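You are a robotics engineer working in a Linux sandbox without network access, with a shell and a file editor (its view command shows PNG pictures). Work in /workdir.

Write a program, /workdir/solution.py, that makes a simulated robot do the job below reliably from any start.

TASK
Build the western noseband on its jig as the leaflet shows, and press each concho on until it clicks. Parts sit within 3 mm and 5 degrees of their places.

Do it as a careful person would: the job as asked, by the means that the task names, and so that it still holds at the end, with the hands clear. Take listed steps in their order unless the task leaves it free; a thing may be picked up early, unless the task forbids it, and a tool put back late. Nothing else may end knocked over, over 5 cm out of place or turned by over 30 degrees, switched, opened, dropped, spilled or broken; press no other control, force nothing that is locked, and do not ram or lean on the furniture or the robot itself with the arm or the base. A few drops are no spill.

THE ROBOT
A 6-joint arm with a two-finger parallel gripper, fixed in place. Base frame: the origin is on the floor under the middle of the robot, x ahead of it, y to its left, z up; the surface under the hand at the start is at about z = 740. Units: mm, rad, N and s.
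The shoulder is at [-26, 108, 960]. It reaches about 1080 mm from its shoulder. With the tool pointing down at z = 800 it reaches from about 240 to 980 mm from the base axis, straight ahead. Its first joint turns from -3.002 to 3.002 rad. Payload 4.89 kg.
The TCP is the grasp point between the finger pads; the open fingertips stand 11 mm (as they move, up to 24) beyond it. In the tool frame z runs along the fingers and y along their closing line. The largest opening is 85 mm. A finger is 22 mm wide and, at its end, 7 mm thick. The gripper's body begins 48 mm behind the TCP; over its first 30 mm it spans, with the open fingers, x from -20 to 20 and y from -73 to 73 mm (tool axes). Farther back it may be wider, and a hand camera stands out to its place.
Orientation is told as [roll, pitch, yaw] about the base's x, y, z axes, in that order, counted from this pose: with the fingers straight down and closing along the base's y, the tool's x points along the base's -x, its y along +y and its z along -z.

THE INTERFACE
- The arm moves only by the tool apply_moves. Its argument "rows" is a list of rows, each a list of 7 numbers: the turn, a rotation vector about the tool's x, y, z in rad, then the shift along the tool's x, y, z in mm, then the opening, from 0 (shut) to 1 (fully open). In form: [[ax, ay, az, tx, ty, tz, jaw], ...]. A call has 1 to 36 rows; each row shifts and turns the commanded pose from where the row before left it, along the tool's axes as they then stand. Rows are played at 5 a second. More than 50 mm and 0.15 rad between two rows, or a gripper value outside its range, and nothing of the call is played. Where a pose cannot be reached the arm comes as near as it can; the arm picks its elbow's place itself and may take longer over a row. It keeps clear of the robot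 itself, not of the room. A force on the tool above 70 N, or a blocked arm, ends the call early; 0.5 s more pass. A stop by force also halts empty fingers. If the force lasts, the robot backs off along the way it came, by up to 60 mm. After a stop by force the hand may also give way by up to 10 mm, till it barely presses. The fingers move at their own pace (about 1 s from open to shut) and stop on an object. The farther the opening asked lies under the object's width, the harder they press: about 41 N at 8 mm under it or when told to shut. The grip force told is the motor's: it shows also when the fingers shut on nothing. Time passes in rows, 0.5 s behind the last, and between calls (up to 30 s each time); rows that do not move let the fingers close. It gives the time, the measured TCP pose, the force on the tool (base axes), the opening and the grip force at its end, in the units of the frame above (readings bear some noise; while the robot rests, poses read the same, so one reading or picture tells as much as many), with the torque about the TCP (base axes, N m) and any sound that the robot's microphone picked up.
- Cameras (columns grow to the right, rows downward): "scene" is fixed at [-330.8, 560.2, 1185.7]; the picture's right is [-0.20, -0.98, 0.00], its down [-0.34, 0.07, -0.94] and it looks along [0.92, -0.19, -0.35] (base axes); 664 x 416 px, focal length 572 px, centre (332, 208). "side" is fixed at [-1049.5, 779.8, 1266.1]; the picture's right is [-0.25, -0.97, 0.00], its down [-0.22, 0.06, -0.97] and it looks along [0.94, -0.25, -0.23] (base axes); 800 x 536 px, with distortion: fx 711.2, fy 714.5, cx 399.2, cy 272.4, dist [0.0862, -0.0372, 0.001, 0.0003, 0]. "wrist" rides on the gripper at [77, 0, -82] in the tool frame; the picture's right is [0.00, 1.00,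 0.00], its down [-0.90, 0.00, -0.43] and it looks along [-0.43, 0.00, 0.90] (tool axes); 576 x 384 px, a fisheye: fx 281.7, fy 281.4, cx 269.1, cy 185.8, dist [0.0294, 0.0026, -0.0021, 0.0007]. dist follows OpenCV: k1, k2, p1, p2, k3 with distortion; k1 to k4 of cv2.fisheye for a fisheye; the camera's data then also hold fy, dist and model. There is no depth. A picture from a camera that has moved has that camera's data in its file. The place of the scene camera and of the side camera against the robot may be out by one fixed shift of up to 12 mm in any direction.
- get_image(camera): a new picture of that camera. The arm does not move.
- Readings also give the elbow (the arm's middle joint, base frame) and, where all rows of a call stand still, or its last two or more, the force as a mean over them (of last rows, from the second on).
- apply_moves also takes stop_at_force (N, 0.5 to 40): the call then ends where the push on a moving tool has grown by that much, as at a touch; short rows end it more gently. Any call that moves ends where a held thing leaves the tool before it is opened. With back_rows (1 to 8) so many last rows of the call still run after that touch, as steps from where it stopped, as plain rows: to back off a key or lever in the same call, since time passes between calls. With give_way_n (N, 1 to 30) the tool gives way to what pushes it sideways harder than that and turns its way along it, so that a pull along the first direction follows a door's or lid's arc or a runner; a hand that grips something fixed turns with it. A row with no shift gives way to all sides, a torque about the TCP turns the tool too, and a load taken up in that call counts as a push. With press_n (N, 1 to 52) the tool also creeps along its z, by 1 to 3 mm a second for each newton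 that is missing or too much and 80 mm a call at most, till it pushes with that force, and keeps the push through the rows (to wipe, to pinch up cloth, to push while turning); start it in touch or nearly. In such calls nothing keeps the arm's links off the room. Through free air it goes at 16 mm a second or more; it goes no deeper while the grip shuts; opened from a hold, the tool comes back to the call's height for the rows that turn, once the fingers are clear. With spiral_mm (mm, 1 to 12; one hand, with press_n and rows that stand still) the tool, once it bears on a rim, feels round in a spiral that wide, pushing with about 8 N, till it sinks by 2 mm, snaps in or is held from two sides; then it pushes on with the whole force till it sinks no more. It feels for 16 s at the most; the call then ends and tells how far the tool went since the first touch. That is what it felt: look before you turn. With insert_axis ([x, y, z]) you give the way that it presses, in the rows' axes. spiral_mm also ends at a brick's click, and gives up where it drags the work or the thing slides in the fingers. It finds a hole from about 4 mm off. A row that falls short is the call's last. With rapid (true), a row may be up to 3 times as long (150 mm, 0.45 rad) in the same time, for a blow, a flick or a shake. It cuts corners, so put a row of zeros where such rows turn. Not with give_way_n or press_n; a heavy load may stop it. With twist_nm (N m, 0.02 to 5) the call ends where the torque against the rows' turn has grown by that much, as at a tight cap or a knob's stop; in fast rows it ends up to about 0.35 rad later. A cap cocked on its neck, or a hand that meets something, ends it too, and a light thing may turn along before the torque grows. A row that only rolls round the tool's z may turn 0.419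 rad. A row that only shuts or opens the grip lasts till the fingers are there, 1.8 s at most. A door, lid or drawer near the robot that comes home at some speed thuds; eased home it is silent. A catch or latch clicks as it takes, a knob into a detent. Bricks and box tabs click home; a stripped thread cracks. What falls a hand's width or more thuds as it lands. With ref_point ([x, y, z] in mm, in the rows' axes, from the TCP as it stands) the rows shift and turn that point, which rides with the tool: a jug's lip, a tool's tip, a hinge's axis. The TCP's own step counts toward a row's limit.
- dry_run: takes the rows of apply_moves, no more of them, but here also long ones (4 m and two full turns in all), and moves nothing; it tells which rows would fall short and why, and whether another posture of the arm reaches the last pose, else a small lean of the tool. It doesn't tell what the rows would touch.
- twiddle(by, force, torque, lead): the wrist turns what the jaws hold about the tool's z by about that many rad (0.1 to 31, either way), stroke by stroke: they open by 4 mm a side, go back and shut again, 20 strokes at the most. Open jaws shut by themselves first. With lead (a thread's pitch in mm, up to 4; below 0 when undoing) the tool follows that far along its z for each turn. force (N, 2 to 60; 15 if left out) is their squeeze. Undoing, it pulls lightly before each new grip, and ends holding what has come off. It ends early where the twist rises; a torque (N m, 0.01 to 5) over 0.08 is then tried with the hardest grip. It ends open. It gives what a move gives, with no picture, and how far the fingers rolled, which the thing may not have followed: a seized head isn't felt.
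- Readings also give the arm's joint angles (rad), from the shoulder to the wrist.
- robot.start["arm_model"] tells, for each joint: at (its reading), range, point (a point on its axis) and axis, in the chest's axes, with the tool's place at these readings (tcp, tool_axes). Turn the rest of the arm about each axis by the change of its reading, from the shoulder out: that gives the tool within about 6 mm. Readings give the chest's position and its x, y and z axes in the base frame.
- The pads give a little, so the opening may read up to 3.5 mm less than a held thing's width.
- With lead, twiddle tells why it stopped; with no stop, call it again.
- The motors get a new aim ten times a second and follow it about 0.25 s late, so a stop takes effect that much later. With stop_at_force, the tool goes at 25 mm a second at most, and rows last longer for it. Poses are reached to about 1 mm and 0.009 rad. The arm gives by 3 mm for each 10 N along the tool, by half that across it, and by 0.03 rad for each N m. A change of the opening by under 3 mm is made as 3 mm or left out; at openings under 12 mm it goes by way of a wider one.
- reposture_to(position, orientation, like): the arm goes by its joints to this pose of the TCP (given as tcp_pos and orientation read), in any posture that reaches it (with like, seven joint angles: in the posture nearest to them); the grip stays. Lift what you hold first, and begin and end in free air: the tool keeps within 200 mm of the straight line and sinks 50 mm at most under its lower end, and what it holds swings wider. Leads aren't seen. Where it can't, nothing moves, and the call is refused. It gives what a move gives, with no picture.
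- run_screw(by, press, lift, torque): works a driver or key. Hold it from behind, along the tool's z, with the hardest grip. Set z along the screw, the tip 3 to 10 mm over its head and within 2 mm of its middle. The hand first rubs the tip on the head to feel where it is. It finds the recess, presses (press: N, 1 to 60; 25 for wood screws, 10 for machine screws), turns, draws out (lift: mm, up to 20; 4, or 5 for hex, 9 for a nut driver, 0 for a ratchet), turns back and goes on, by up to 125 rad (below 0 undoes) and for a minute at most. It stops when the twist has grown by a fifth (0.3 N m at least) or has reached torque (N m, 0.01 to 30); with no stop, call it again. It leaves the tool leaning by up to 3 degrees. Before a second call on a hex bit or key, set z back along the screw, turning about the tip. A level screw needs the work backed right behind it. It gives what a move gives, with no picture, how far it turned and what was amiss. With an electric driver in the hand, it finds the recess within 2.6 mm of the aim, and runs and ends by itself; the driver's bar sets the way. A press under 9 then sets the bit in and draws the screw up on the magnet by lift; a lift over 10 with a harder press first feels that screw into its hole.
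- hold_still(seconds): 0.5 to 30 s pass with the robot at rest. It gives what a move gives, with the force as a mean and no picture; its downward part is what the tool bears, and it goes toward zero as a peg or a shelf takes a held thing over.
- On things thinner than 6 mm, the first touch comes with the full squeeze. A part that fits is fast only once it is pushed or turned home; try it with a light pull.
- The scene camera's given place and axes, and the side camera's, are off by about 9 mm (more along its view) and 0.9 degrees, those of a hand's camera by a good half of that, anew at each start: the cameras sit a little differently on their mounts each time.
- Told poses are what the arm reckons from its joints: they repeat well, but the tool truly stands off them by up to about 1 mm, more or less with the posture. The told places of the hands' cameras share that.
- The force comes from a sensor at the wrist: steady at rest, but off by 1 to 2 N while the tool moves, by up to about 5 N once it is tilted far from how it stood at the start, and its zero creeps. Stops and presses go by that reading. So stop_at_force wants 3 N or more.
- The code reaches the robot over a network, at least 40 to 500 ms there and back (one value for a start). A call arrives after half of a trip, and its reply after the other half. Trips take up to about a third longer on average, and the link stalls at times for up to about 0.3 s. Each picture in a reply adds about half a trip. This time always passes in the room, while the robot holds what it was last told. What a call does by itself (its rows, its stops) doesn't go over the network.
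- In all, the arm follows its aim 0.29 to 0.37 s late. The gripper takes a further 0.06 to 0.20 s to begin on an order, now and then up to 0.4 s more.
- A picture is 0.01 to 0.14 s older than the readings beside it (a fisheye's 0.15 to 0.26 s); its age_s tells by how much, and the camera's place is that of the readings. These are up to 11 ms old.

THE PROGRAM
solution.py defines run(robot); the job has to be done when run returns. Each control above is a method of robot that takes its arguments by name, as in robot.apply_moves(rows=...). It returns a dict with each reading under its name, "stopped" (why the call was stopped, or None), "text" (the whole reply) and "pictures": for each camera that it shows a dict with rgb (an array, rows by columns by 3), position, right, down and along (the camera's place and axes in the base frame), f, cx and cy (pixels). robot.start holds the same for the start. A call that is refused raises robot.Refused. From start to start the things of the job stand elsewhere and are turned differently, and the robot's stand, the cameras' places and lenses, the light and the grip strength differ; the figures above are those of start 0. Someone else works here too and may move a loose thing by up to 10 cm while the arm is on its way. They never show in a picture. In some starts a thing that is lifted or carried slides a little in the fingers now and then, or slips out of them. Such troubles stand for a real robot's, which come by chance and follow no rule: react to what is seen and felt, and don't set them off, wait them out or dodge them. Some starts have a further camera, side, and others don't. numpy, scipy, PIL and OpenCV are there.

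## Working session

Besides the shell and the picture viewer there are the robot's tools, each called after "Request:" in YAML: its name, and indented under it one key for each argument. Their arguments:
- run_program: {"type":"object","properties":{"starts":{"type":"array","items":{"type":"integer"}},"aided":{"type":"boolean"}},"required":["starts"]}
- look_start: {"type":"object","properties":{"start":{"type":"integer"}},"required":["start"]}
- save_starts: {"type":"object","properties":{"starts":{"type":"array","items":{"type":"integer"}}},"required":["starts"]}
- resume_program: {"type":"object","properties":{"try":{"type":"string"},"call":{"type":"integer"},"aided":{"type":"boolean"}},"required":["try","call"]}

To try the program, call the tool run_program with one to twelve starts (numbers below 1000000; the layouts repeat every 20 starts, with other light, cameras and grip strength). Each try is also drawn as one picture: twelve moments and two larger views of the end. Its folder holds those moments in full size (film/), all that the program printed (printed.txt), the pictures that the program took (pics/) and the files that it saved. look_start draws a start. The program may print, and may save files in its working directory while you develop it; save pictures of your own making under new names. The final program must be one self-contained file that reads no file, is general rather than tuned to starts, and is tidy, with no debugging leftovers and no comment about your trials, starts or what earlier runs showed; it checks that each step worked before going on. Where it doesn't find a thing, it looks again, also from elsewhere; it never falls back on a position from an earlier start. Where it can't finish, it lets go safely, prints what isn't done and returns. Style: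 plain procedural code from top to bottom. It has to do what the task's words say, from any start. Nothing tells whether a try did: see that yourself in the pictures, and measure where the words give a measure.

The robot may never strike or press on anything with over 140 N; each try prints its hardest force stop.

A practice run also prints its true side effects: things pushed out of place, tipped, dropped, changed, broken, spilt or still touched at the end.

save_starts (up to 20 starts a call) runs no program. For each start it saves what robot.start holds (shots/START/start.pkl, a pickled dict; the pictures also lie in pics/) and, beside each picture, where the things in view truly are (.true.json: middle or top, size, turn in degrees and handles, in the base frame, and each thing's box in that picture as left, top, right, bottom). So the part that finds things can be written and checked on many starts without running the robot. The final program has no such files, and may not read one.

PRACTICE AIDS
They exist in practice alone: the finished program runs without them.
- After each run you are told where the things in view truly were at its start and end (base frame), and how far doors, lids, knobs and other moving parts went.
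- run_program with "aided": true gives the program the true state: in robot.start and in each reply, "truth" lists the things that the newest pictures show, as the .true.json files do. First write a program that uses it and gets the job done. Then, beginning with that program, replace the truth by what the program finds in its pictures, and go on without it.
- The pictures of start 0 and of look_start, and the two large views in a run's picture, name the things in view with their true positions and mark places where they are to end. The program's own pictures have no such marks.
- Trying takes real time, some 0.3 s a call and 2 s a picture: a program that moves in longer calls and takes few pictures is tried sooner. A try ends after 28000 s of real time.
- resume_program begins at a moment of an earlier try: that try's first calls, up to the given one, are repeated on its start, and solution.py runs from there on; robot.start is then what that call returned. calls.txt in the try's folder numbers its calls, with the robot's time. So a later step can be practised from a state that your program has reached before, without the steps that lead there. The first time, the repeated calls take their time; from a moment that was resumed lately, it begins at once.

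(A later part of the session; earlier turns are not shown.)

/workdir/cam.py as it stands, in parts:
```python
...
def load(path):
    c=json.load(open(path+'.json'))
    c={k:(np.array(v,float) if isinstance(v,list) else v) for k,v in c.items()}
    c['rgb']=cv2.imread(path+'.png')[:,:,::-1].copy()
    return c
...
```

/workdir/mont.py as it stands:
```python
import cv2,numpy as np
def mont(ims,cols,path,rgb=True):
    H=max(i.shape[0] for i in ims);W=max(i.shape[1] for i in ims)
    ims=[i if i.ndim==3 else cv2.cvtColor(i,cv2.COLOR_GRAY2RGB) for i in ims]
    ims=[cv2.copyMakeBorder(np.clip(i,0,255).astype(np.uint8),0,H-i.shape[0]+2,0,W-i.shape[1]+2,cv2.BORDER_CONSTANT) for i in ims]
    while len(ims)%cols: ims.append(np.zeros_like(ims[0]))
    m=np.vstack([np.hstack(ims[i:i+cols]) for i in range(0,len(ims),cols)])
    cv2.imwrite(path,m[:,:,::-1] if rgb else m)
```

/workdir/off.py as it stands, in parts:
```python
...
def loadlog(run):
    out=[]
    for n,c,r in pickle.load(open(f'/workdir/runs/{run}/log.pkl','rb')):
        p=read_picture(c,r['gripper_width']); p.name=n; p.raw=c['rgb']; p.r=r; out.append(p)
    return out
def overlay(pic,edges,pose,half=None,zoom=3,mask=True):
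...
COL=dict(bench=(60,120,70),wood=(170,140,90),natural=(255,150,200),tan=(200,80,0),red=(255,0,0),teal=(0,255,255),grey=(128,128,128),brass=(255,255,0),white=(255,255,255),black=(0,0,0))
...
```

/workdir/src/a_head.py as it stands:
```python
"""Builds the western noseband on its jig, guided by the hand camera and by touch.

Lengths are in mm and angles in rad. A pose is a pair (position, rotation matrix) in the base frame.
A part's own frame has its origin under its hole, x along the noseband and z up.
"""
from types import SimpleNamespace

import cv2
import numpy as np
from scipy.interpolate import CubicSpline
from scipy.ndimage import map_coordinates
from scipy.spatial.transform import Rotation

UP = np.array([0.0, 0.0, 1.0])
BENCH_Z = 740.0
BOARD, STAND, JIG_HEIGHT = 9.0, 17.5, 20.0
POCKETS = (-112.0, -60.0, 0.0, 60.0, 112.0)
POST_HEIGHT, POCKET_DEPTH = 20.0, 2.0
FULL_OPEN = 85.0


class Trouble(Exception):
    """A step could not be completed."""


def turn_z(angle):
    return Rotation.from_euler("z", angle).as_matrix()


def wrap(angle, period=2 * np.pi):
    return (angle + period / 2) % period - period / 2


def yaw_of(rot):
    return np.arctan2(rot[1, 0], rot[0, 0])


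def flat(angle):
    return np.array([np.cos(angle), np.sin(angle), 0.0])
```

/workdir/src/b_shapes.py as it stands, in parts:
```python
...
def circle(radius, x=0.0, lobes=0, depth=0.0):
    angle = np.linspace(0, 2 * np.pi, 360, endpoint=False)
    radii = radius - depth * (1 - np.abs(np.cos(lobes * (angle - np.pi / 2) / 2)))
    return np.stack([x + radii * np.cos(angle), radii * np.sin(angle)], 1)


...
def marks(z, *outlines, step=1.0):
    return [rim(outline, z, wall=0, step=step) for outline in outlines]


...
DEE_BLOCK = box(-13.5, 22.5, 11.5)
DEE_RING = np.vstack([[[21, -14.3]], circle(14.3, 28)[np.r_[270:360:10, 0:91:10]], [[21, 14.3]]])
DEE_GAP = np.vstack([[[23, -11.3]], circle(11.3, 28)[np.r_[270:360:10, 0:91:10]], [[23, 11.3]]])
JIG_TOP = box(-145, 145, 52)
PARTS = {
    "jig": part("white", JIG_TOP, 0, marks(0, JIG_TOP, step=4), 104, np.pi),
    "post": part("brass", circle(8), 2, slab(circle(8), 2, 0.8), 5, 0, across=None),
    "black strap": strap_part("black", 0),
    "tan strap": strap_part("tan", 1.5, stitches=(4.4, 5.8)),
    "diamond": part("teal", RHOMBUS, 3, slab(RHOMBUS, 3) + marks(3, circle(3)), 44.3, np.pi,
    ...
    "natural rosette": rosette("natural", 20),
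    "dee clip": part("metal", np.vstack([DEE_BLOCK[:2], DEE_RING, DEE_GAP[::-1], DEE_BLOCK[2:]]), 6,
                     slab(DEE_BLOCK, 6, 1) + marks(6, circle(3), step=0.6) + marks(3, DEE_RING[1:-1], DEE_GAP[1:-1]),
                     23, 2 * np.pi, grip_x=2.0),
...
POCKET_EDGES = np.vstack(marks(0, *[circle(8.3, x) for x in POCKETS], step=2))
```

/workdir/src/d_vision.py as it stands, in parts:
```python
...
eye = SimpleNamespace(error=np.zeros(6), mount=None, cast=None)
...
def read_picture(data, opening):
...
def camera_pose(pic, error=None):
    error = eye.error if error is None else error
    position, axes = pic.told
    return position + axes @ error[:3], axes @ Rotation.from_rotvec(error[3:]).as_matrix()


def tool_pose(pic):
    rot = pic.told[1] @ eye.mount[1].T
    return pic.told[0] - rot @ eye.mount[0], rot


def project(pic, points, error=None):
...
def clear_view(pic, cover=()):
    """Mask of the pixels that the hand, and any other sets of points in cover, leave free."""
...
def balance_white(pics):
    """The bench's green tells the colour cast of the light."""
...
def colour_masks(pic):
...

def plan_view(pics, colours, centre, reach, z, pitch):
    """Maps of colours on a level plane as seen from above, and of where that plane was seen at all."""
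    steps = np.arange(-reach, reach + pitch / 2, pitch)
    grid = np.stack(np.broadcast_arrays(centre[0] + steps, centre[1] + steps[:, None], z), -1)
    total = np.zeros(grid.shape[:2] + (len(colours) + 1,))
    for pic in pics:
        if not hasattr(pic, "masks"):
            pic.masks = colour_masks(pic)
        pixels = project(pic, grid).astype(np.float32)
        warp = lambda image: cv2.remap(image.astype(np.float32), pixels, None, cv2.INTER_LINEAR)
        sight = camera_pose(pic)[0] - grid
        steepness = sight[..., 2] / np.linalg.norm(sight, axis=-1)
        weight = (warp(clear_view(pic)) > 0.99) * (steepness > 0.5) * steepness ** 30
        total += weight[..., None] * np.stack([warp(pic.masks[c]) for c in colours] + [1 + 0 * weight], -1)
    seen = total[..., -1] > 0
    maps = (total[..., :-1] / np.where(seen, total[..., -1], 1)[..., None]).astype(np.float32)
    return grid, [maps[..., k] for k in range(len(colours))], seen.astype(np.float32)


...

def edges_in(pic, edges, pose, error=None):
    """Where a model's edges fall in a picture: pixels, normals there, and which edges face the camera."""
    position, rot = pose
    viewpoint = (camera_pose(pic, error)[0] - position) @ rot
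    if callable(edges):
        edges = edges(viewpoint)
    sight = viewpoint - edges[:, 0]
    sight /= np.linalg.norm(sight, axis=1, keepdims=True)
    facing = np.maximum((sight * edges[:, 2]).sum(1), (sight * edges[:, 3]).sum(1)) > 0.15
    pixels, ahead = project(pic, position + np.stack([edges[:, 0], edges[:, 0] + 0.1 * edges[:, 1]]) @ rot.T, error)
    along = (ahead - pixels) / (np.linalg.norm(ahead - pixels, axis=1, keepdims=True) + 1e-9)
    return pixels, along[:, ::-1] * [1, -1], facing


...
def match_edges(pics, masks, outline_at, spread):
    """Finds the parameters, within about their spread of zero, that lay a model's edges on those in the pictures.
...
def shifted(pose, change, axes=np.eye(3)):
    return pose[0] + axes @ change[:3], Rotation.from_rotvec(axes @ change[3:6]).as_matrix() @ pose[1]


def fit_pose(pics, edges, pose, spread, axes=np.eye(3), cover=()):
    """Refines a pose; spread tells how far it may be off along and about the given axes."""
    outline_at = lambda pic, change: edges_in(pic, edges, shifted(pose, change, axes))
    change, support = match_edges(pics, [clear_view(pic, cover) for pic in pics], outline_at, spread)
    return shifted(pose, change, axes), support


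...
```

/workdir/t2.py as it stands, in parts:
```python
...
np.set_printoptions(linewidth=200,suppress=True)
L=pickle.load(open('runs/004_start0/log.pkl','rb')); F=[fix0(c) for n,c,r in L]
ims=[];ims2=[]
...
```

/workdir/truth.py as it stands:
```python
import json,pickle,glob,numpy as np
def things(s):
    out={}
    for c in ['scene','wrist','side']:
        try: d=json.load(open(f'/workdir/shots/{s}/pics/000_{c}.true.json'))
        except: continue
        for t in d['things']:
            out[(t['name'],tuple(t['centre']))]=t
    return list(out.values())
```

```bash
cd /workdir && python3 - <<'E'
s=open('src/d_vision.py').read()
a=s.index('def plan_view'); b=s.index('def edges_in')
new='''def plan_view(pics, centre, reach, pitch, z):
    """Maps of the colours on a level plane as seen from above, each spot from the picture that sees it best."""
    steps = np.arange(-reach, reach + pitch / 2, pitch)
    grid = np.stack(np.broadcast_arrays(centre[0] + steps, centre[1] + steps[:, None], z), -1)
    best, maps = np.full(grid.shape[:2], 0.45), {}
    for pic in pics:
        pixels = project(pic, grid).astype(np.float32)
        warp = lambda image: cv2.remap(image.astype(np.float32), pixels, None, cv2.INTER_LINEAR)
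        sight = camera_pose(pic)[0] - grid
        steepness = sight[..., 2] / np.linalg.norm(sight, axis=-1) * (warp(clear_view(pic)) > 0.99)
        for colour, mask in {**colour_masks(pic), "seen": np.ones(pic.rgb.shape[:2])}.items():
            maps[colour] = np.where(steepness > best, warp(mask), maps.get(colour, np.float32(0)))
        best = np.maximum(best, steepness)
    return SimpleNamespace(grid=grid, pitch=pitch, maps=maps)


def spot(name, view, ground="ground"):
    """Rough poses of a kind of part in a plan view, as (score, pose), the best first."""
    shape = PARTS[name]
    size = np.linalg.norm(shape.outline, axis=1).max()
    skip = max(1, round(size / 40 / view.pitch))
    grid, pitch = view.grid[::skip, ::skip], view.pitch * skip
    own, around, seen = (view.maps[key][::skip, ::skip] for key in (shape.colour, ground, "seen"))
    half = int(size / pitch) + 7
    yaws = [0.0] if shape.across is None else np.arange(0, shape.period, max(6 / size, 0.05))
    scores = []
    for yaw in yaws:
        body = np.zeros((2 * half + 1,) * 2, np.uint8)
        corners = half + shape.outline @ turn_z(yaw)[:2, :2].T / pitch
        cv2.fillPoly(body, [(16 * corners).astype(np.int32)], 1, shift=4)
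        gap = cv2.distanceTransform(1 - body, cv2.DIST_L2, 5)
        share = []
        for image, kernel in ((own, body), (around, (gap > 2) & (gap < 5))):
            kernel = kernel.astype(np.float32) / kernel.sum()
            sums = [cv2.filter2D(layer, -1, kernel, borderType=cv2.BORDER_CONSTANT) for layer in (image, seen)]
            share.append(sums[0] / np.maximum(sums[1], 0.8))
        scores.append(share[0] * share[1])
    best, which = np.max(scores, 0), np.argmax(scores, 0)
    found = []
    while best.max() > 0.2 and len(found) < 12:
        index = np.unravel_index(best.argmax(), best.shape)
        found.append((best[index], (grid[index] - shape.height * UP, turn_z(yaws[which[index]]))))
        best[np.linalg.norm(grid - grid[index], axis=-1) < size + 6] = 0
    return found


'''
open('src/d_vision.py','w').write(s[:a]+new+s[b:])
E
cat > t3.py <<'E'
from off import *
from truth import things
NM={'jig':'noseband jig','post':'rivet post','black strap':'black backing strap','tan strap':'tan stitched strap','diamond':'turquoise diamond'}
N={'post':5,'black rosette':2,'red rosette':2,'dee clip':2,'silver concho':2,'brass concho':2}
res={}; ims=[]
for s in range(1,13):
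    P=loadlog(f'005_start{s}'); balance_white(P); T=things(s); t0=time.time()
    V=plan_view(P,(560,420),480,1.5,760); t1=time.time()
    if s in (2,5):
        im=np.zeros(V.grid.shape)
        for k,c in COL.items(): im[V.maps[k]>.5]=c
        ims.append(im[::-1])
    for k,sh in PARTS.items():
        f=spot(k,V)
        tr=[t for t in T if t['name']==NM.get(k,k)]
        n=N.get(k,1)
        if tr:
            ok=[min(np.linalg.norm(p[0][:2]-t['centre'][:2]) for t in tr)<25 for sc,p in f]
        else: ok=[i<n for i in range(len(f))]
        good=[sc for (sc,p),o in zip(f,ok) if o]; bad=[sc for (sc,p),o in zip(f,ok) if not o]
        res.setdefault(k,[]).append(f"{len(good)}:{min(good,default=0):.2f}/{max(bad,default=0):.2f}")
    print(s,round(t1-t0,1),round(time.time()-t0,1),end='; ',flush=True)
print()
for k,v in res.items(): print(k.ljust(16),' '.join(v))
mont(ims,2,'v/a.png')
E
timeout 300 python3 t3.py
```

```text
1 1.9 16.7; 2 1.8 15.9; 3 1.8 16.7; 4 1.8 16.4; 5 1.7 17.5; 6 1.6 16.2; 7 1.8 15.7; 8 1.5 15.2; 9 1.4 16.0; 10 1.7 14.6; 11 1.5 16.6; 12 1.8 16.0; 
jig              1:0.89/0.41 1:0.90/0.46 1:0.92/0.43 1:0.90/0.44 1:0.89/0.46 1:0.88/0.45 1:0.89/0.56 1:0.88/0.40 1:0.90/0.42 1:0.92/0.43 1:0.89/0.39 1:0.92/0.48
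post             5:0.64/0.98 5:0.54/0.88 5:0.52/0.98 5:0.45/0.96 5:0.21/0.89 5:0.59/0.83 5:0.47/0.98 7:0.31/0.96 5:0.61/0.91 5:0.66/0.94 6:0.39/0.97 6:0.37/0.92
black strap      1:0.91/0.39 1:0.91/0.36 1:0.95/0.44 1:0.90/0.46 1:0.94/0.47 1:0.89/0.45 1:0.93/0.47 1:0.94/0.39 1:0.91/0.43 1:0.93/0.48 1:0.93/0.47 1:0.92/0.45
tan strap        1:0.79/0.21 1:0.80/0.30 1:0.67/0.00 1:0.75/0.22 1:0.79/0.23 1:0.77/0.23 1:0.69/0.20 1:0.78/0.20 1:0.72/0.24 1:0.79/0.24 1:0.80/0.29 1:0.78/0.24
diamond          1:0.88/0.00 1:0.90/0.00 1:0.92/0.00 1:0.87/0.00 1:0.92/0.00 1:0.93/0.00 1:0.86/0.00 1:0.90/0.00 1:0.87/0.00 1:0.89/0.00 1:0.89/0.00 1:0.89/0.00
black rosette    2:0.70/0.62 2:0.74/0.63 2:0.82/0.63 2:0.78/0.62 2:0.80/0.62 2:0.74/0.61 2:0.77/0.63 2:0.76/0.61 2:0.76/0.63 2:0.79/0.63 2:0.85/0.64 2:0.74/0.62
red rosette      2:0.85/0.00 2:0.89/0.00 2:0.83/0.00 2:0.88/0.00 2:0.90/0.00 2:0.85/0.00 2:0.85/0.00 2:0.89/0.00 2:0.85/0.00 2:0.87/0.00 2:0.81/0.00 2:0.89/0.00
natural rosette  1:0.41/0.43 1:0.93/0.35 1:0.83/0.22 1:0.91/0.31 1:0.93/0.32 1:0.90/0.34 1:0.93/0.28 1:0.94/0.27 1:0.88/0.33 1:0.90/0.25 1:0.92/0.27 1:0.93/0.36
dee clip         2:0.91/0.67 2:0.89/0.68 2:0.81/0.67 2:0.91/0.67 2:0.91/0.68 2:0.88/0.67 2:0.92/0.68 2:0.92/0.68 0:0.00/0.94 2:0.83/0.68 2:0.94/0.68 2:0.90/0.68
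star concho      1:1.00/0.99 1:1.00/0.97 1:1.00/0.90 1:0.98/0.95 1:0.99/0.93 1:0.98/0.98 1:0.99/0.97 1:0.98/0.90 1:1.00/0.97 1:0.95/0.91 1:0.99/0.85 1:0.98/0.96
silver concho    2:0.96/0.78 2:0.92/0.74 2:0.98/0.72 2:0.99/0.77 2:0.96/0.75 2:0.96/0.71 2:0.97/0.76 2:0.94/0.89 2:0.97/0.73 2:0.98/0.89 2:0.98/0.74 2:0.98/0.72
brass concho     2:0.81/0.58 2:0.75/0.67 2:0.78/0.61 2:0.87/0.56 2:0.61/0.61 2:0.67/0.59 2:0.72/0.53 2:0.79/0.77 2:0.68/0.48 2:0.70/0.67 2:0.74/0.73 2:0.71/0.66
```

View /workdir/v/a.png

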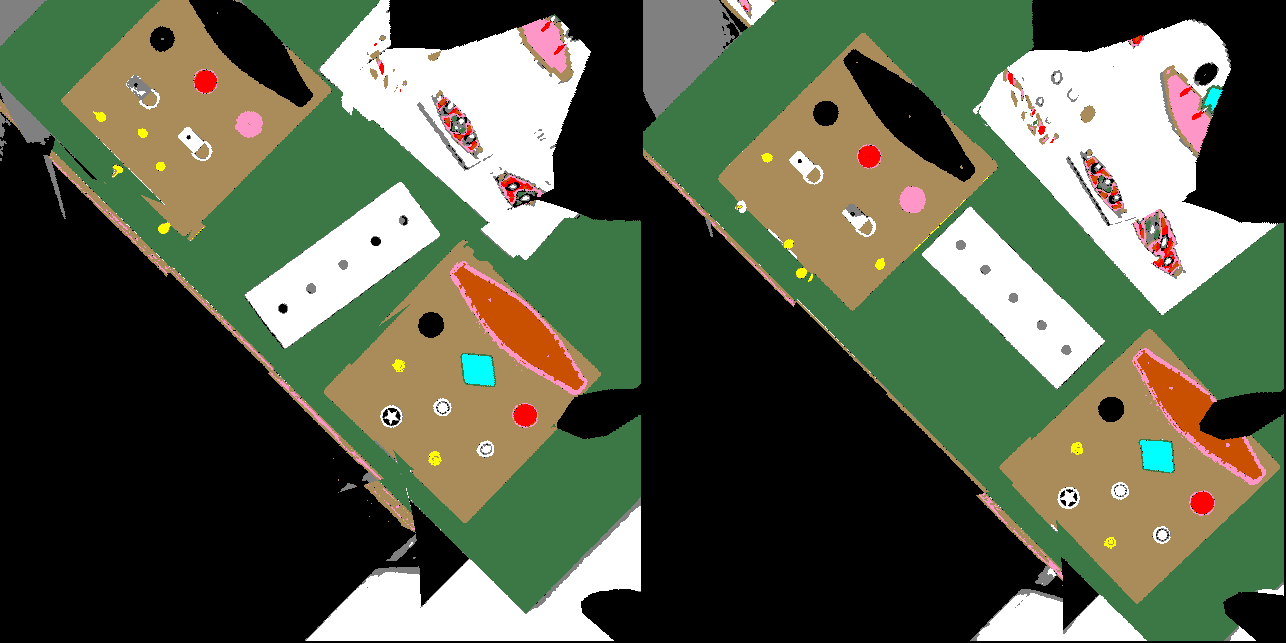

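```bash
cd /workdir && cat > t4.py <<'E'
from off import *
P=loadlog('004_start0')
for p in P: print(p.name,tool_pose(p)[0],round(np.degrees(yaw_of(tool_pose(p)[1])-np.pi)),round(np.degrees(np.arccos(-tool_pose(p)[1][2,2]))),p.opening)
print(pickle.load(open('cal0.pkl','rb')))
E
python3 t4.py; cat runs/005_start9/printed.txt | head; ls runs/005_start9; python3 - <<'E'
from truth import things
for t in things(9):
    if 'dee' in t['name']: print(t)
E
```

```text
post [497.2  515.58 798.19] -315 0 85.1
post [429.5  447.71 788.51] -315 0 85.1
post [429.27 474.83 788.13] -45 0 85.1
post [432.54 450.9  768.1 ] -315 30 85.6
dee [462.33 556.65 804.63] -315 0 85.1
dee [394.33 488.57 794.73] -315 0 85.1
dee [394.66 515.82 795.13] -45 0 85.1
dee [398.05 492.13 774.13] -315 30 85.1
nat [541.99 587.77 802.64] -315 0 85.1
nat [473.91 519.64 793.14] -315 0 85.1
nat [473.73 546.94 792.9 ] -45 0 85.1
red [477.09 652.83 802.72] -315 0 85.1
red [409.32 584.85 793.05] -315 0 85.1
red [409.66 612.27 792.66] -45 0 85.1
blk [412.17 718.02 803.07] -315 0 85.1
blk [343.94 649.71 792.51] -315 0 85.1
blk [343.8  676.93 792.85] -45 0 85.1
bstrap [517.31 692.86 846.32] -315 0 85.1
bstrap [513.81 629.87 876.2 ] -45 0 85.1
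bstrap [460.51 681.98 808.79] -45 0 85.1
jig [676.2  375.5  803.28] -315 0 85.1
jig [607.7  307.55 792.84] -315 0 85.1
jig [607.98 335.17 793.04] -45 0 85.1
jig [611.62 311.14 774.06] -315 30 85.1
dia [905.21 201.72 802.76] -315 0 85.1
dia [836.33 133.52 792.67] -315 0 85.1
dia [836.48 160.52 793.15] -45 0 85.1
tstrap [942.14 244.58 846.25] -315 0 85.1
tstrap [936.81 180.94 865.32] -45 0 85.1
tstrap [884.52 233.55 798.02] -45 0 85.1
brass [777.29 206.1  791.86] -315 0 85.1
brass [708.68 138.18 781.75] -315 0 85.1
brass [709.04 165.55 781.13] -45 0 85.1
brass [712.77 141.9  763.35] -315 30 85.1
silver [849.5  141.33 791.76] -315 0 85.1
silver [781.71  73.01 781.75] -315 0 85.1
silver [781.79 100.33 781.75] -45 0 85.1
silver [785.64  76.95 763.36] -315 30 85.6
star [759.02 113.68 791.61] -315 0 85.1
star [691.21  45.67 781.29] -315 0 85.1
star [690.8   73.05 781.4 ] -45 0 85.1
star [694.94  49.4  762.19] -315 30 85.1
(array([ 3.78,  3.68,  1.47, -0.01,  0.  , -0.01]), array([[ 0.  , -0.9 , -0.43],
       [ 1.  , -0.  ,  0.  ],
       [-0.  , -0.43,  0.9 ]]), array([ 77.13,  -0.29, -81.86]), array([[515.84, 281.63, 760.16],
       [564.48, 300.17, 760.18],
       [620.5 , 321.48, 760.  ],
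       [676.6 , 342.79, 759.92],
       [725.19, 361.23, 759.88]]))
calls.txt
film
film.png
log.pkl
pics
printed.txt
solution.py
{'name': 'dee clip', 'centre': [330.0, 651.0, 761.0], 'size': [56.0, 31.0, 6.0], 'yaw': -45.0, 'tilt': 0, 'foot_top_z': [758.0, 764.0], 'box': [211, 413, 263, 442]}
{'name': 'dee clip', 'centre': [408.0, 573.0, 761.0], 'size': [56.0, 31.0, 6.0], 'yaw': -45.0, 'tilt': 0, 'foot_top_z': [758.0, 764.0], 'box': [288, 379, 332, 402]}
```

```bash
cd /workdir && cat > t4.py <<'E'
from off import *
P=loadlog('004_start0'); balance_white(P)
eye.error=np.array([3.68,-4.05,-0.3,-5.6e-3,1e-3,-5.8e-3])
G={}
for p in P: G.setdefault(p.name,[]).append(p)
K=dict(post='post',dee='dee clip',nat='natural rosette',red='red rosette',blk='black rosette',bstrap='black strap',jig='jig',dia='diamond',tstrap='tan strap',brass='brass concho',silver='silver concho',star='star concho')
ims=[]
for n,k in K.items():
    ps=G[n]; sh=PARTS[k]; t0=time.time()
    c=tool_pose(ps[1])[0]; big=k in('jig','black strap','tan strap')
    V=plan_view(ps[:2],c,220 if big else 70,1.5 if big else 1,760 if k=='jig' else 751 if k=='post' else 757.5+sh.height)
    f=spot(k,V); f=[x for x in f if x[0]>.75*f[0][0]]; sc,pose=min(f,key=lambda x:np.linalg.norm(x[1][0]-c))
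    ed=post_edges if k=='post' else np.vstack([sh.edges,POCKET_EDGES]) if k=='jig' else sh.edges
    yaw=0 if sh.period==0 else 0.08 if sh.across is not None else sh.period/3
    out=[]
    for use in (ps[:2],ps[1:3],ps[:3]):
        q,su=fit_pose(use,ed,pose,[2,2,2,0,0,yaw]); out.append(f"{q[0]} {np.degrees(yaw_of(q[1])):.1f} {su}")
    print(k,f'{sc:.2f}',pose[0],round(time.time()-t0,1),'\n   ','\n    '.join(out))
    ims.append(overlay(ps[1],ed,q,half=100 if not big else 150,zoom=1.5 if not big else 1))
mont(ims,4,'v/a.png')
E
timeout 300 python3 t4.py
```

```text
post 0.79 [442.5  461.71 749.  ] 0.4 
    [442.42 461.57 749.47] 0.0 [0.86 0.7 ]
    [442.42 461.6  749.67] 0.0 [0.7 0.7]
    [442.45 461.54 749.65] 0.0 [0.87 0.68 0.7 ]
dee clip 0.93 [396.33 513.57 757.5 ] 1.0 
    [397.15 513.44 758.05] -43.6 [0.46 0.6 ]
    [397.25 512.98 758.53] -44.0 [0.57 0.53]
    [397.24 513.1  758.36] -43.7 [0.41 0.58 0.5 ]
natural rosette 0.93 [486.91 532.64 757.5 ] 0.4 
    [487.07 533.03 757.05] -4.8 [0.87 0.62]
    [486.96 533.05 757.15] -4.8 [0.62 0.67]
    [487.07 533.03 757.06] -4.8 [0.87 0.62 0.67]
red rosette 0.89 [422.32 597.85 757.5 ] 0.4 
    [422.14 598.08 757.12] -4.8 [0.87 0.78]
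    [422.25 598.17 757.03] -4.7 [0.78 0.82]
    [422.19 598.11 757.06] -4.7 [0.88 0.77 0.83]
black rosette 0.85 [356.94 662.71 757.5 ] 0.4 
    [357.02 663.22 756.58] -4.9 [0.81 0.63]
    [356.79 663.08 757.08] -4.7 [0.63 0.73]
    [357.01 663.1  756.89] -4.9 [0.81 0.59 0.74]
black strap 0.92 [482.81 658.87 757.5 ] 1.2 
    [482.72 658.91 758.75] 135.1 [0.79 0.79]
    [482.47 659.15 758.62] 135.1 [0.78 0.77]
    [482.61 659.02 758.59] 135.1 [0.78 0.78 0.76]
jig 0.80 [594.7  389.05 760.  ] 0.9 
    [589.76 386.44 756.36] 38.5 [0.64 0.6 ]
    [589.45 383.15 758.51] 38.5 [0.56 0.55]
    [589.37 383.16 758.44] 38.5 [0.54 0.55 0.56]
diamond 0.94 [850.33 147.52 757.5 ] 0.5 
    [850.26 147.35 757.54] 137.7 [0.71 0.62]
    [849.67 147.44 757.6 ] 138.5 [0.68 0.67]
    [850.16 147.39 757.44] 137.7 [0.66 0.67 0.67]
tan strap 0.70 [908.81 209.94 757.5 ] 1.3 
    [907.63 211.22 759.79] 138.0 [0.65 0.69]
    [907.86 211.74 759.27] 137.9 [0.66 0.62]
    [907.72 211.55 759.18] 138.0 [0.65 0.66 0.62]
brass concho 0.70 [730.68 150.18 757.5 ] 0.3 
    [731.12 149.84 757.02] 0.0 [0.68 0.68]
    [731.05 150.05 756.86] 0.0 [0.68 0.7 ]
    [731.16 149.9  756.81] 0.0 [0.66 0.68 0.69]
silver concho 0.95 [797.71  89.01 757.5 ] 0.4 
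    [797.87  89.5  756.94] -11.9 [0.72 0.7 ]
    [798.01  89.76 756.62] -11.9 [0.7  0.69]
    [797.93  89.63 756.66] -12.1 [0.69 0.69 0.69]
star concho 0.95 [722.21  73.67 757.5 ] 0.4 
    [722.78  73.65 757.03] 29.9 [0.82 0.73]
    [722.94  73.87 756.75] 30.0 [0.75 0.75]
    [722.88  73.76 756.81] 29.9 [0.8  0.74 0.74]
```

View /workdir/v/a.png

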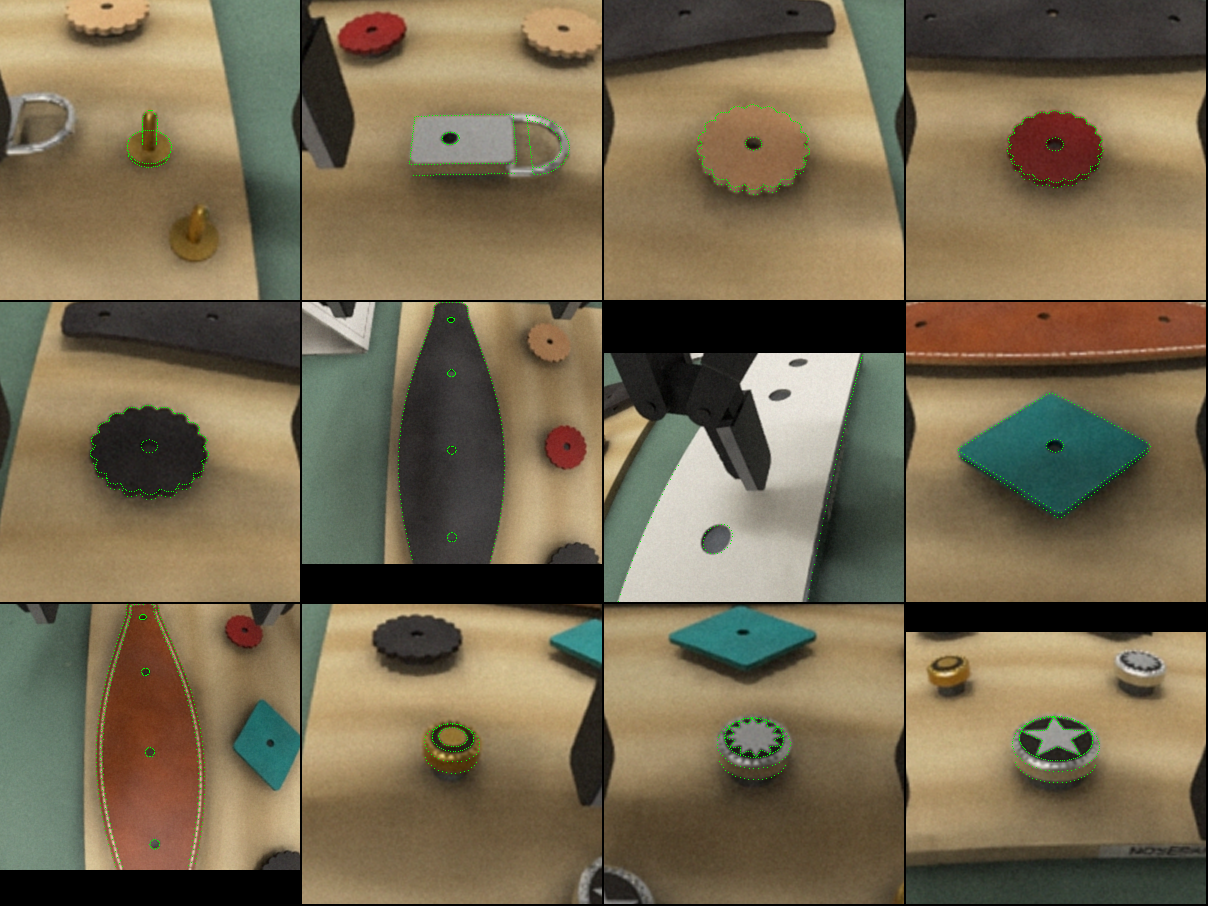

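```bash
cd /workdir && df -h . | tail -1; ls -la runs/005_start9/pics | head -8; cat runs/005_start9/pics/*001*.json | head -c 900; echo; head -5 runs/005_start9/calls.txt | cut -c1-200; python3 - <<'E'
from off import *
P=loadlog('005_start9'); balance_white(P)
V=plan_view(P,(560,420),480,1.5,760)
print([(round(float(s),2),p[0]) for s,p in spot('dee clip',V)][:4])
im=np.zeros(V.grid.shape)
for k,c in COL.items(): im[V.maps[k]>.5]=c
mont([im[::-1]],1,'v/a.png')
print(P[0].r['text'])
E
```

```text
/dev/vda        252G  1.7G   80G   3% /
total 4156
drwxr-xr-x 2 agent agent   4096 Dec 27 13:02 .
drwxr-xr-x 4 agent agent   4096 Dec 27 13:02 ..
-rw-r--r-- 1 agent agent    195 Jan  1  1970 000_scene.json
-rw-r--r-- 1 agent agent 390296 Jan  1  1970 000_scene.png
-rw-r--r-- 1 agent agent    273 Jan  1  1970 000_side.json
-rw-r--r-- 1 agent agent 593056 Jan  1  1970 000_side.png
-rw-r--r-- 1 agent agent    269 Jan  1  1970 000_wrist.json

1 3.8 s apply_moves
2 4.0 s get_image
3 6.4 s apply_moves
4 6.6 s get_image
5 8.9 s apply_moves
[(0.94, array([314., 672., 754.])), (0.92, array([392. , 595.5, 754. ])), (0.67, array([783.5, 291. , 754. ])), (0.67, array([351.5, 739.5, 754. ]))]
t: 3.8
tcp_pos: [232.6, 532.2, 939.8]
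orientation: [0.0, 0.004, 1.257]
force: [0.1, -0.4, 0.1]
wrist_torque: [0.06, 0.0, 0.04]
gripper_width: 85.2
grasp_force: 0.0
joint angles: [1.016, 0.241, 0.0, 1.838, 2.075, 1.573, -0.241]
elbow: [108.0, 90.0, 1372.9]
joints allow a turn about the tool's z of: [3.142, -2.793]
chest position: [-0.2, -0.1, 960.1]
chest axes: [[1.0, 0.0001, 0.0], [-0.0001, 1.0, 0.0], [0.0, 0.0, 1.0]]cat: 'runs/005_start9/pics/*001*.json': No such file or directory
```

View /workdir/v/a.png

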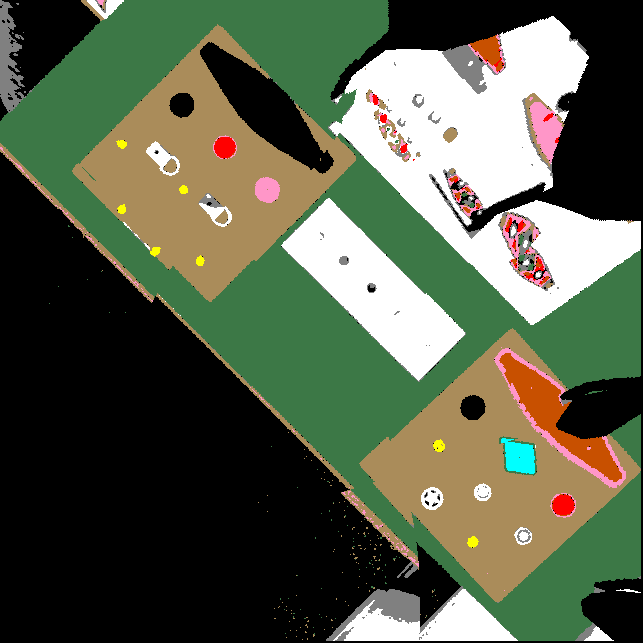

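```bash
cd /workdir && cat > src/c_arm.py <<'E'
# ---------------------------------------------------------------- the arm

HAND_DOWN = np.diag([-1.0, 1.0, -1.0])
arm = SimpleNamespace()


def pointing(yaw, tilt=0.0):
    """The tool's axes with the camera behind it, facing along yaw. A positive tilt swings the fingers forward."""
    return Rotation.from_euler("yz", [-tilt, yaw]).as_matrix() @ HAND_DOWN


def heading(position):
    return np.arctan2(position[1] - arm.pivot[1], position[0] - arm.pivot[0])


def nearest_yaw(yaw, period, wanted):
    return wanted + wrap(yaw - wanted, period) if period else wanted


def reading_pose():
    rot = Rotation.from_euler("xyz", arm.reading["orientation"]).as_matrix() @ HAND_DOWN
    return np.array(arm.reading["tcp_pos"], float) + arm.bias, rot


def adopt_reading():
    """Takes the measured pose for the commanded one, after a move that did not end where it was sent."""
    arm.position, arm.rot = reading_pose()
    arm.yaw = nearest_yaw(np.arctan2(-arm.rot[0, 1], arm.rot[1, 1]), 2 * np.pi, arm.yaw)
    arm.tilt = np.arctan2(arm.rot[:, 2] @ flat(arm.yaw), -arm.rot[2, 2])


def rows_to(position, yaw, tilt, opening, step):
    shift = position - arm.position
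    count = int(np.ceil(max(np.linalg.norm(shift) / step, np.hypot(yaw - arm.yaw, tilt - arm.tilt) / 0.13, 1)))
    rows, rot = [], arm.rot
    for share in np.arange(1, count + 1) / count:
        ahead = pointing(arm.yaw + share * (yaw - arm.yaw), arm.tilt + share * (tilt - arm.tilt))
        rows.append([*Rotation.from_matrix(rot.T @ ahead).as_rotvec(), *(shift / count @ rot), opening / FULL_OPEN])
        rot = ahead
    return rows


def move(position=None, yaw=None, tilt=None, opening=None, step=45.0, rest=0, **options):
    """Moves in a straight line; what is left out stays as it is. Tells whether a touch ended the move."""
    position = arm.position if position is None else np.array(position, float)
    yaw = arm.yaw if yaw is None else nearest_yaw(yaw, 2 * np.pi, heading(position) - 0.2)
    tilt = arm.tilt if tilt is None else tilt
    arm.opening = arm.opening if opening is None else float(np.clip(opening, 0, FULL_OPEN))
    rows = rows_to(position, yaw, tilt, arm.opening, step) + rest * [[0.0] * 6 + [arm.opening / FULL_OPEN]]
    for first in range(0, len(rows), 36):
        arm.reading = arm.robot.apply_moves(rows=np.array(rows[first:first + 36]).tolist(), **options)
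        if arm.reading["stopped"]:
            break
    start = arm.position
    arm.position, arm.rot, arm.yaw, arm.tilt = position, pointing(yaw, tilt), yaw, tilt
    if arm.reading["stopped"] and "stop_at_force" in options and (position != start).any():
        way = (position - start) / np.linalg.norm(position - start)
        arm.position = start + way * (way @ (reading_pose()[0] - start))
    if "press_n" in options or np.linalg.norm(reading_pose()[0] - arm.position) > 3:
        adopt_reading()
    return bool(arm.reading["stopped"])


def settle(position, tolerance=0.35, tries=4):
    """Nudges the tool until it reads the wanted place in the level plane."""
    for _ in range(tries):
        miss = position - reading_pose()[0]
        if np.linalg.norm(miss[:2]) < tolerance and abs(miss[2]) < 0.7:
            return
        arm.position = position - 0.8 * miss
        move(position, rest=1)


def look():
    """A picture from the hand camera."""
    pic = read_picture(arm.robot.get_image(camera="wrist")["pictures"]["wrist"], arm.reading["gripper_width"])
    arm.bias += 0.3 * (tool_pose(pic)[0] - reading_pose()[0])
    return pic


def wake(robot):
    arm.robot, arm.reading, arm.bias = robot, robot.start, np.zeros(3)
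    arm.pivot, arm.yaw, arm.opening = np.array(robot.start["arm_model"]["point"][0][:2]), 0.0, FULL_OPEN
    adopt_reading()
    eye.error, eye.cast = np.zeros(6), None
    eye.mount = np.array([77.0, 0.0, -82.0]), Rotation.from_euler("zy", [90, -25.5], degrees=True).as_matrix()


E
cat > src/e_find.py <<'E'
# ---------------------------------------------------------------- finding things

job = SimpleNamespace()
JIG_EDGES = np.vstack([PARTS["jig"].edges, POCKET_EDGES])


def sweep(turn=0.0):
    """Pictures of the whole work area from well above it."""
    pics = []
    for radius, bearings in ((560, (72, 50, 28, 6)), (780, (8, 26, 44, 62))):
        for bearing in np.radians(bearings) + turn:
            move(np.r_[arm.pivot, BENCH_Z + 200] + radius * flat(bearing), bearing, 0, FULL_OPEN, rest=1)
            pics.append(look())
    return pics


def survey(pics):
    job.survey = plan_view(pics, (560, 420), 480, 1.5, job.bench + JIG_HEIGHT)


def calibrate(rough):
    """Finds how the hand camera really sits by looking at the jig from several sides. Returns the jig's pose."""
    views = []
    for turn, tilt, distance in ((0, 0, 150), (-90, 0, 130), (-90, -20, 70), (0, 20, 80), (0, -25, 70), (90, 0, 80), (90, 0, 140)):
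        yaw, tilt = heading(rough[0]) + np.radians(turn), np.radians(tilt)
        move(rough[0] - distance * pointing(yaw, tilt)[:, 2], yaw, tilt, rest=2)
        pic = look()
        seen, support = fit_pose([pic], JIG_EDGES, rough, [8, 8, 4, 0.01, 0.01, 0.04])
        pixels, normals, shown = edges_in(pic, JIG_EDGES, seen)
        shown &= map_coordinates(clear_view(pic), pixels.T[::-1], order=0) > 0
        if support[0] < 0.5:
            return None
        views.append((pic, JIG_EDGES[shown, 0], pixels[shown], normals[shown]))
    jig_at = lambda guess: shifted(rough, np.r_[guess[:3], 0, 0, guess[3]])

    def misses(guess):
        position, rot = jig_at(guess)
        return np.concatenate([((project(pic, position + points @ rot.T, guess[4:]) - pixels) * normals).sum(1)
                               for pic, points, pixels, normals in views])

    guess = least_squares(misses, np.r_[0, 0, 0, 0, eye.error], x_scale="jac", loss="soft_l1").x
    pics = [view[0] for view in views]
    change, support = match_edges(pics, [clear_view(pic) for pic in pics],
                                  lambda pic, change: edges_in(pic, JIG_EDGES, jig_at(guess + change), (guess + change)[4:]),
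                                  [1, 1, 1, 0.004, 1, 1, 1, 0.004, 0.004, 0.004])
    note("calibration", np.std(misses(guess)), guess[4:7], 1000 * guess[7:], change[4:7], 1000 * change[7:], support)
    if support.min() < 0.5:
        return None
    eye.error = (guess + change)[4:]
    return jig_at(guess + change)


E
sed -i 's/^from scipy.spatial.transform import Rotation/from scipy.optimize import least_squares\nfrom scipy.spatial.transform import Rotation/' src/a_head.py
python3 - <<'E'
s=open('/workdir/src/b_shapes.py').read()
s=s.replace('marks(6, circle(3), step=0.6) + marks(3, DEE_RING[1:-1], DEE_GAP[1:-1]),','marks(6, circle(3), step=0.6) + marks(3, DEE_BOW),')
s=s.replace('JIG_TOP = ','DEE_BOW = np.vstack([DEE_RING, DEE_GAP[::-1]])\nJIG_TOP = ',1)
s=s.replace('np.vstack([DEE_BLOCK[:2], DEE_RING, DEE_GAP[::-1], DEE_BLOCK[2:]])','np.vstack([DEE_BLOCK[:2], DEE_BOW, DEE_BLOCK[2:]])')
open('/workdir/src/b_shapes.py','w').write(s)
E
cat > devhead.py <<'E'

# ======== dev only
import pickle, time
np.set_printoptions(linewidth=250, suppress=True, precision=2)
_log = open("notes.txt", "w"); _pics = []; _calls = [0]
def note(*a):
    s = " ".join(f"{x:.2f}" if isinstance(x, (float, np.floating)) else str(x) for x in a)
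    _log.write(f"[{_calls[0]}] {s}\n"); _log.flush()
_STD = ('t','tcp_pos','orientation','force','wrist_torque','gripper_width','grasp_force','joint angles','elbow','chest position','chest axes',"joints allow a turn about the tool's z of",'mean force')
def brief(r=None):
    r = r or arm.reading
    return f"{np.array(r['tcp_pos']) + arm.bias} o{r['orientation']} F{r['force']} w{r['gripper_width']}/{r['grasp_force']}"
class Spy:
    def __init__(self, robot): self._r = robot; self.start = robot.start; self.Refused = robot.Refused
    def __getattr__(self, name):
        def f(**kw):
            r = getattr(self._r, name)(**kw); _calls[0] += 1
            if name == "get_image":
                c = dict(r["pictures"][kw["camera"]]); c["rgb"] = cv2.imencode(".png", c["rgb"])[1]
                _pics.append((_calls[0], c, {k: v for k, v in arm.reading.items() if k != "pictures"}))
            elif name != "dry_run":
                ex = [l for l in r["text"].split("\n") if l.split(":")[0] not in _STD]
                if ex: note("   !", brief(r), [e[:170] for e in ex])
            return r
        return f
def dump(): pickle.dump((_pics, vars(eye)), open("log.pkl", "wb"))
E
cat > build.sh <<'E'
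#!/bin/bash
# usage: build.sh [experiment file]
cd /workdir
cat src/*.py devhead.py $1 > solution.py && python3 -m py_compile solution.py && echo built
E
chmod +x build.sh
cat > x1.py <<'E'
def run(robot):
    try: exp(Spy(robot))
    finally: dump()
def exp(robot):
    wake(robot); job.bench=BENCH_Z
    pics=sweep(); balance_white(pics); survey(pics)
    jig=calibrate(spot("jig",job.survey)[0][1])
    note(jig[0],np.degrees(yaw_of(jig[1])),arm.bias)
    survey(pics)
    post=min((p for s,p in spot("post",job.survey) if s>.5),key=lambda p:np.linalg.norm(p[0][:2]-[430,450]))
    c=post[0].copy(); c[2]=749; h=heading(c); ps=[]
    move(c+[0,0,55]+70*flat(h),h,0,rest=2); ps.append(look())
    move(c+[0,0,50],h,0,30,rest=2); ps.append(look())
    V=plan_view(ps[:1],c,25,1,751); c=spot("post",V)[0][1][0]
    q,su=fit_pose(ps,post_edges,(c,np.eye(3)),[2,2,1,0,0,0]); note(q[0],su)
    g=q[0]+[0,0,24+6]
    move(g+[0,0,18],rest=1); move(g,stop_at_force=5,rest=1); note(brief()); settle(g); note(brief())
    move(opening=0); note(brief()); ps=[look()]
    move(g+[0,0,35],rest=1); look()
    p=jig[0]+jig[1]@[60,0,0]; h=heading(p)
    move(p+[0,0,30+15],h,rest=2); pic=look()
    t=tool_pose(pic)
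    for k in (1,):
        j2,su=fit_pose([pic],JIG_EDGES,jig,[1,1,.3,0,0,.01]); note('jig',j2[0],su)
        inh,su=fit_pose([pic],post_edges,(t[0]+30*t[1][:,2],np.eye(3)),[1,1,1,0.02,0.02,0]); note('inhand',(inh[0]-t[0])@t[1],su)
    off=np.r_[(inh[0]-t[0])[:2],0]
    for d in ((0,0),(0,.5),(0,1),(0,1.5),(0,2),(0,3),(0,-.5),(0,-1),(0,-1.5),(.5,0),(1,0),(1.5,0),(-.5,0),(-1,0),(-1.5,0),(0,0)):
        a=p-off+[0,0,32]+turn_z(h)@np.r_[d,0]
        move(a,rest=1); n=_calls[0]; b=reading_pose()[0]-a; settle(a); e=reading_pose()[0]-a; n=_calls[0]-n
        move(a-[0,0,8],stop_at_force=4,step=2)
        note(d,'first',b,'settled',e,n,'end',(reading_pose()[0]+off-p-[0,0,30])@turn_z(h),arm.reading['force'])
    look(); move(opening=25); look(); move(arm.position+[0,0,30],rest=1); look()
E
./build.sh x1.py
```

```text
built
```

Request:
run_program:
  starts: [0]

```text
start 0: the program crashed; ended at 50 s after 30 calls; force stops 0; side effects: none; picture: runs/006_start0/film.png
truly, at the start (base frame, mm): noseband jig middle [621.0, 322.0, 750.0], turned 21.0 degrees; rivet post middle [294.0, 460.0, 750.0], turned -148.0 degrees; rivet post middle [443.0, 462.0, 759.0], turned 118.0 degrees; rivet post middle [284.0, 610.0, 759.0], turned 47.0 degrees; rivet post middle [375.0, 397.0, 759.0], turned 37.0 degrees; rivet post middle [426.0, 426.0, 759.0], turned -33.0 degrees; black backing strap middle [483.0, 660.0, 760.0], turned -45.0 degrees; tan stitched strap middle [908.0, 212.0, 760.0], turned -42.0 degrees; turquoise diamond middle [850.0, 148.0, 759.0], turned -42.0 degrees; black rosette middle [357.0, 664.0, 759.0], turned -45.0 degrees; black rosette middle [778.0, 214.0, 759.0], turned -42.0 degrees; red rosette middle [422.0, 599.0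, 759.0], turned -45.0 degrees; red rosette middle [923.0, 83.0, 759.0], turned -42.0 degrees; natural rosette middle [487.0, 534.0, 759.0], turned -45.0 degrees; dee clip middle [330.0, 580.0, 761.0], turned -45.0 degrees; dee clip middle [408.0, 503.0, 761.0], turned -45.0 degrees
truly, at the end (base frame, mm): noseband jig middle [621.0, 322.0, 750.0], turned 21.0 degrees; rivet post middle [294.0, 460.0, 750.0], turned -148.0 degrees; rivet post middle [443.0, 462.0, 759.0], turned 118.0 degrees; rivet post middle [284.0, 610.0, 759.0], turned 47.0 degrees; rivet post middle [375.0, 397.0, 759.0], turned 37.0 degrees; rivet post middle [426.0, 426.0, 759.0], turned -33.0 degrees; black backing strap middle [483.0, 660.0, 760.0], turned -45.0 degrees; tan stitched strap middle [908.0, 212.0, 760.0], turned -42.0 degrees; turquoise diamond middle [850.0, 148.0, 759.0], turned -42.0 degrees; black rosette middle [357.0, 664.0, 759.0], turned -45.0 degrees; black rosette middle [778.0, 214.0, 759.0], turned -42.0 degrees; red rosette middle [422.0, 599.0, 759.0], turned -45.0 degrees; red rosette middle [923.0, 83.0, 759.0], turned -42.0 degrees; natural rosette middle [487.0, 534.0, 759.0], turned -45.0 degrees; dee clip middle [330.0, 580.0, 761.0], turned -45.0 degrees; dee clip middle [408.0, 503.0, 761.0], turned -45.0 degrees
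Traceback (most recent call last):
  File "solution.py", line 546, in run
    try: exp(Spy(robot))
         ~~~^^^^^^^^^^^^
  File "solution.py", line 552, in exp
    note(jig[0],np.degrees(yaw_of(jig[1])),arm.bias)
         ~~~^^^
TypeError: 'NoneType' object is not subscriptable
```

```bash
cd /workdir && cat runs/006_start0/notes.txt; cat > off.py <<'E'
import pickle,sys,time,glob
from mont import mont
exec(''.join(open(f).read() for f in sorted(glob.glob('/workdir/src/*.py'))))
np.set_printoptions(linewidth=200,suppress=True,precision=2)
def note(*a): print(*[f"{x:.2f}" if isinstance(x,(float,np.floating)) else x for x in a])
_a=np.radians(25.5)
eye.mount=(np.array([77,0,-82.]),np.array([[0,-np.cos(_a),-np.sin(_a)],[1,0,0],[0,-np.sin(_a),np.cos(_a)]]))
class Lazy(dict):
    def __missing__(s,n):
        c,r=s.raw[n]; c=dict(c); c['rgb']=cv2.imdecode(c['rgb'],1)
        p=read_picture(c,r['gripper_width']); p.name=n; p.raw=c['rgb']; p.r=r; s[n]=p; return p
def load(run):
    run=glob.glob(f'/workdir/runs/{run}*')[0] if not glob.glob(f'/workdir/runs/{run}') else f'/workdir/runs/{run}'
    pics,e=pickle.load(open(run+'/log.pkl','rb')); vars(eye).update(e)
    P=Lazy(); P.raw={n:(c,r) for n,c,r in pics}; P.ids=[n for n,c,r in pics]
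    return P
def loadlog(run):
    out=[]
    for n,c,r in pickle.load(open(f'/workdir/runs/{run}/log.pkl','rb')):
        p=read_picture(c,r['gripper_width']); p.name=n; p.raw=c['rgb']; p.r=r; out.append(p)
    return out
def overlay(pic,edges=None,pose=None,half=None,zoom=3,at=None):
    im=cv2.resize(pic.raw,None,fx=zoom,fy=zoom,interpolation=cv2.INTER_CUBIC)
    if edges is not None:
        px,n,sh=edges_in(pic,edges,pose); m=clear_view(pic)
        sh&=map_coordinates(m,px.T[::-1],order=0)>0
        for p in px[sh]:
            x,y=((p+.5)*zoom-.5).round().astype(int); im[y:y+1+(zoom>2),x:x+1+(zoom>2)]=(0,255,0)
    if half:
        if at is None: at=pose[0] if pose is not None else tool_pose(pic)[0]+24*tool_pose(pic)[1][:,2]
        c=((project(pic,np.array(at,float))+.5)*zoom).astype(int); h=int(half*zoom); im=cv2.copyMakeBorder(im,h,h,h,h,0)[max(c[1],0):c[1]+2*h,max(c[0],0):c[0]+2*h]
    im=im[::-1,::-1].copy(); cv2.putText(im,str(pic.name),(3,14),0,.5,(255,255,0),1)
    return im
COL=dict(bench=(60,120,70),wood=(170,140,90),natural=(255,150,200),tan=(200,80,0),red=(255,0,0),teal=(0,255,255),grey=(128,128,128),brass=(255,255,0),white=(255,255,255),black=(0,0,0))
def labels(pic):
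    m=colour_masks(pic); im=np.zeros_like(pic.raw)
    for k,c in COL.items(): im[m[k]]=c
    v=clear_view(pic)==0; im[v]=(pic.raw[v]*.7+[0,0,70]).astype(np.uint8)
    return im[::-1,::-1]
E
cat > show.py <<'E'
# show.py run ids... [h=half] [z=zoom] [c=cols]
from off import *
o=dict(a.split('=') for a in sys.argv[2:] if '=' in a); P=load(sys.argv[1])
ids=[P.ids[int(a)] if a[0]=='-' else min(P.ids,key=lambda i:abs(i-int(a))) for a in sys.argv[2:] if '=' not in a]
mont([overlay(P[i],half=float(o.get('h',0)),zoom=float(o.get('z',.7))) for i in ids],int(o.get('c',min(3,len(ids)))),'/workdir/v/a.png')
E
cat > t5.py <<'E'
from off import *
P=load('006'); print(eye.mount[1]); job.bench=740
survey([P[i] for i in P.ids[:8]]); rough=spot('jig',job.survey)[0][1]; print(rough[0],np.degrees(yaw_of(rough[1])))
ims=[]
for i in P.ids[8:]:
    q,su=fit_pose([P[i]],JIG_EDGES,rough,[8,8,4,.01,.01,.04]); print(i,q[0],su); ims.append(overlay(P[i],JIG_EDGES,q,zoom=.75))
mont(ims,3,'v/a.png')
E
python3 t5.py
```

```text
[30] calibration 0.96 [ 3.94 -2.99 -2.89] [-3.99  0.23 -8.97] [ 0.87  0.21 -0.9 ] [-0.45 -2.55 -0.66] [0.52 0.69 0.57 0.58 0.49 0.62 0.64]
[[ 0.   -0.9  -0.43]
 [ 1.    0.    0.  ]
 [ 0.   -0.43  0.9 ]]
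[624.5 322.5 760. ] 22.91831180523293
18 [627.32 320.9  754.45] [0.74]
20 [618.29 319.01 759.36] [0.61]
22 [618.75 317.69 758.22] [0.63]
24 [627.71 321.33 758.09] [0.77]
26 [624.55 319.42 754.1 ] [0.63]
28 [622.61 326.39 759.25] [0.65]
30 [621.99 326.29 758.3 ] [0.71]
```

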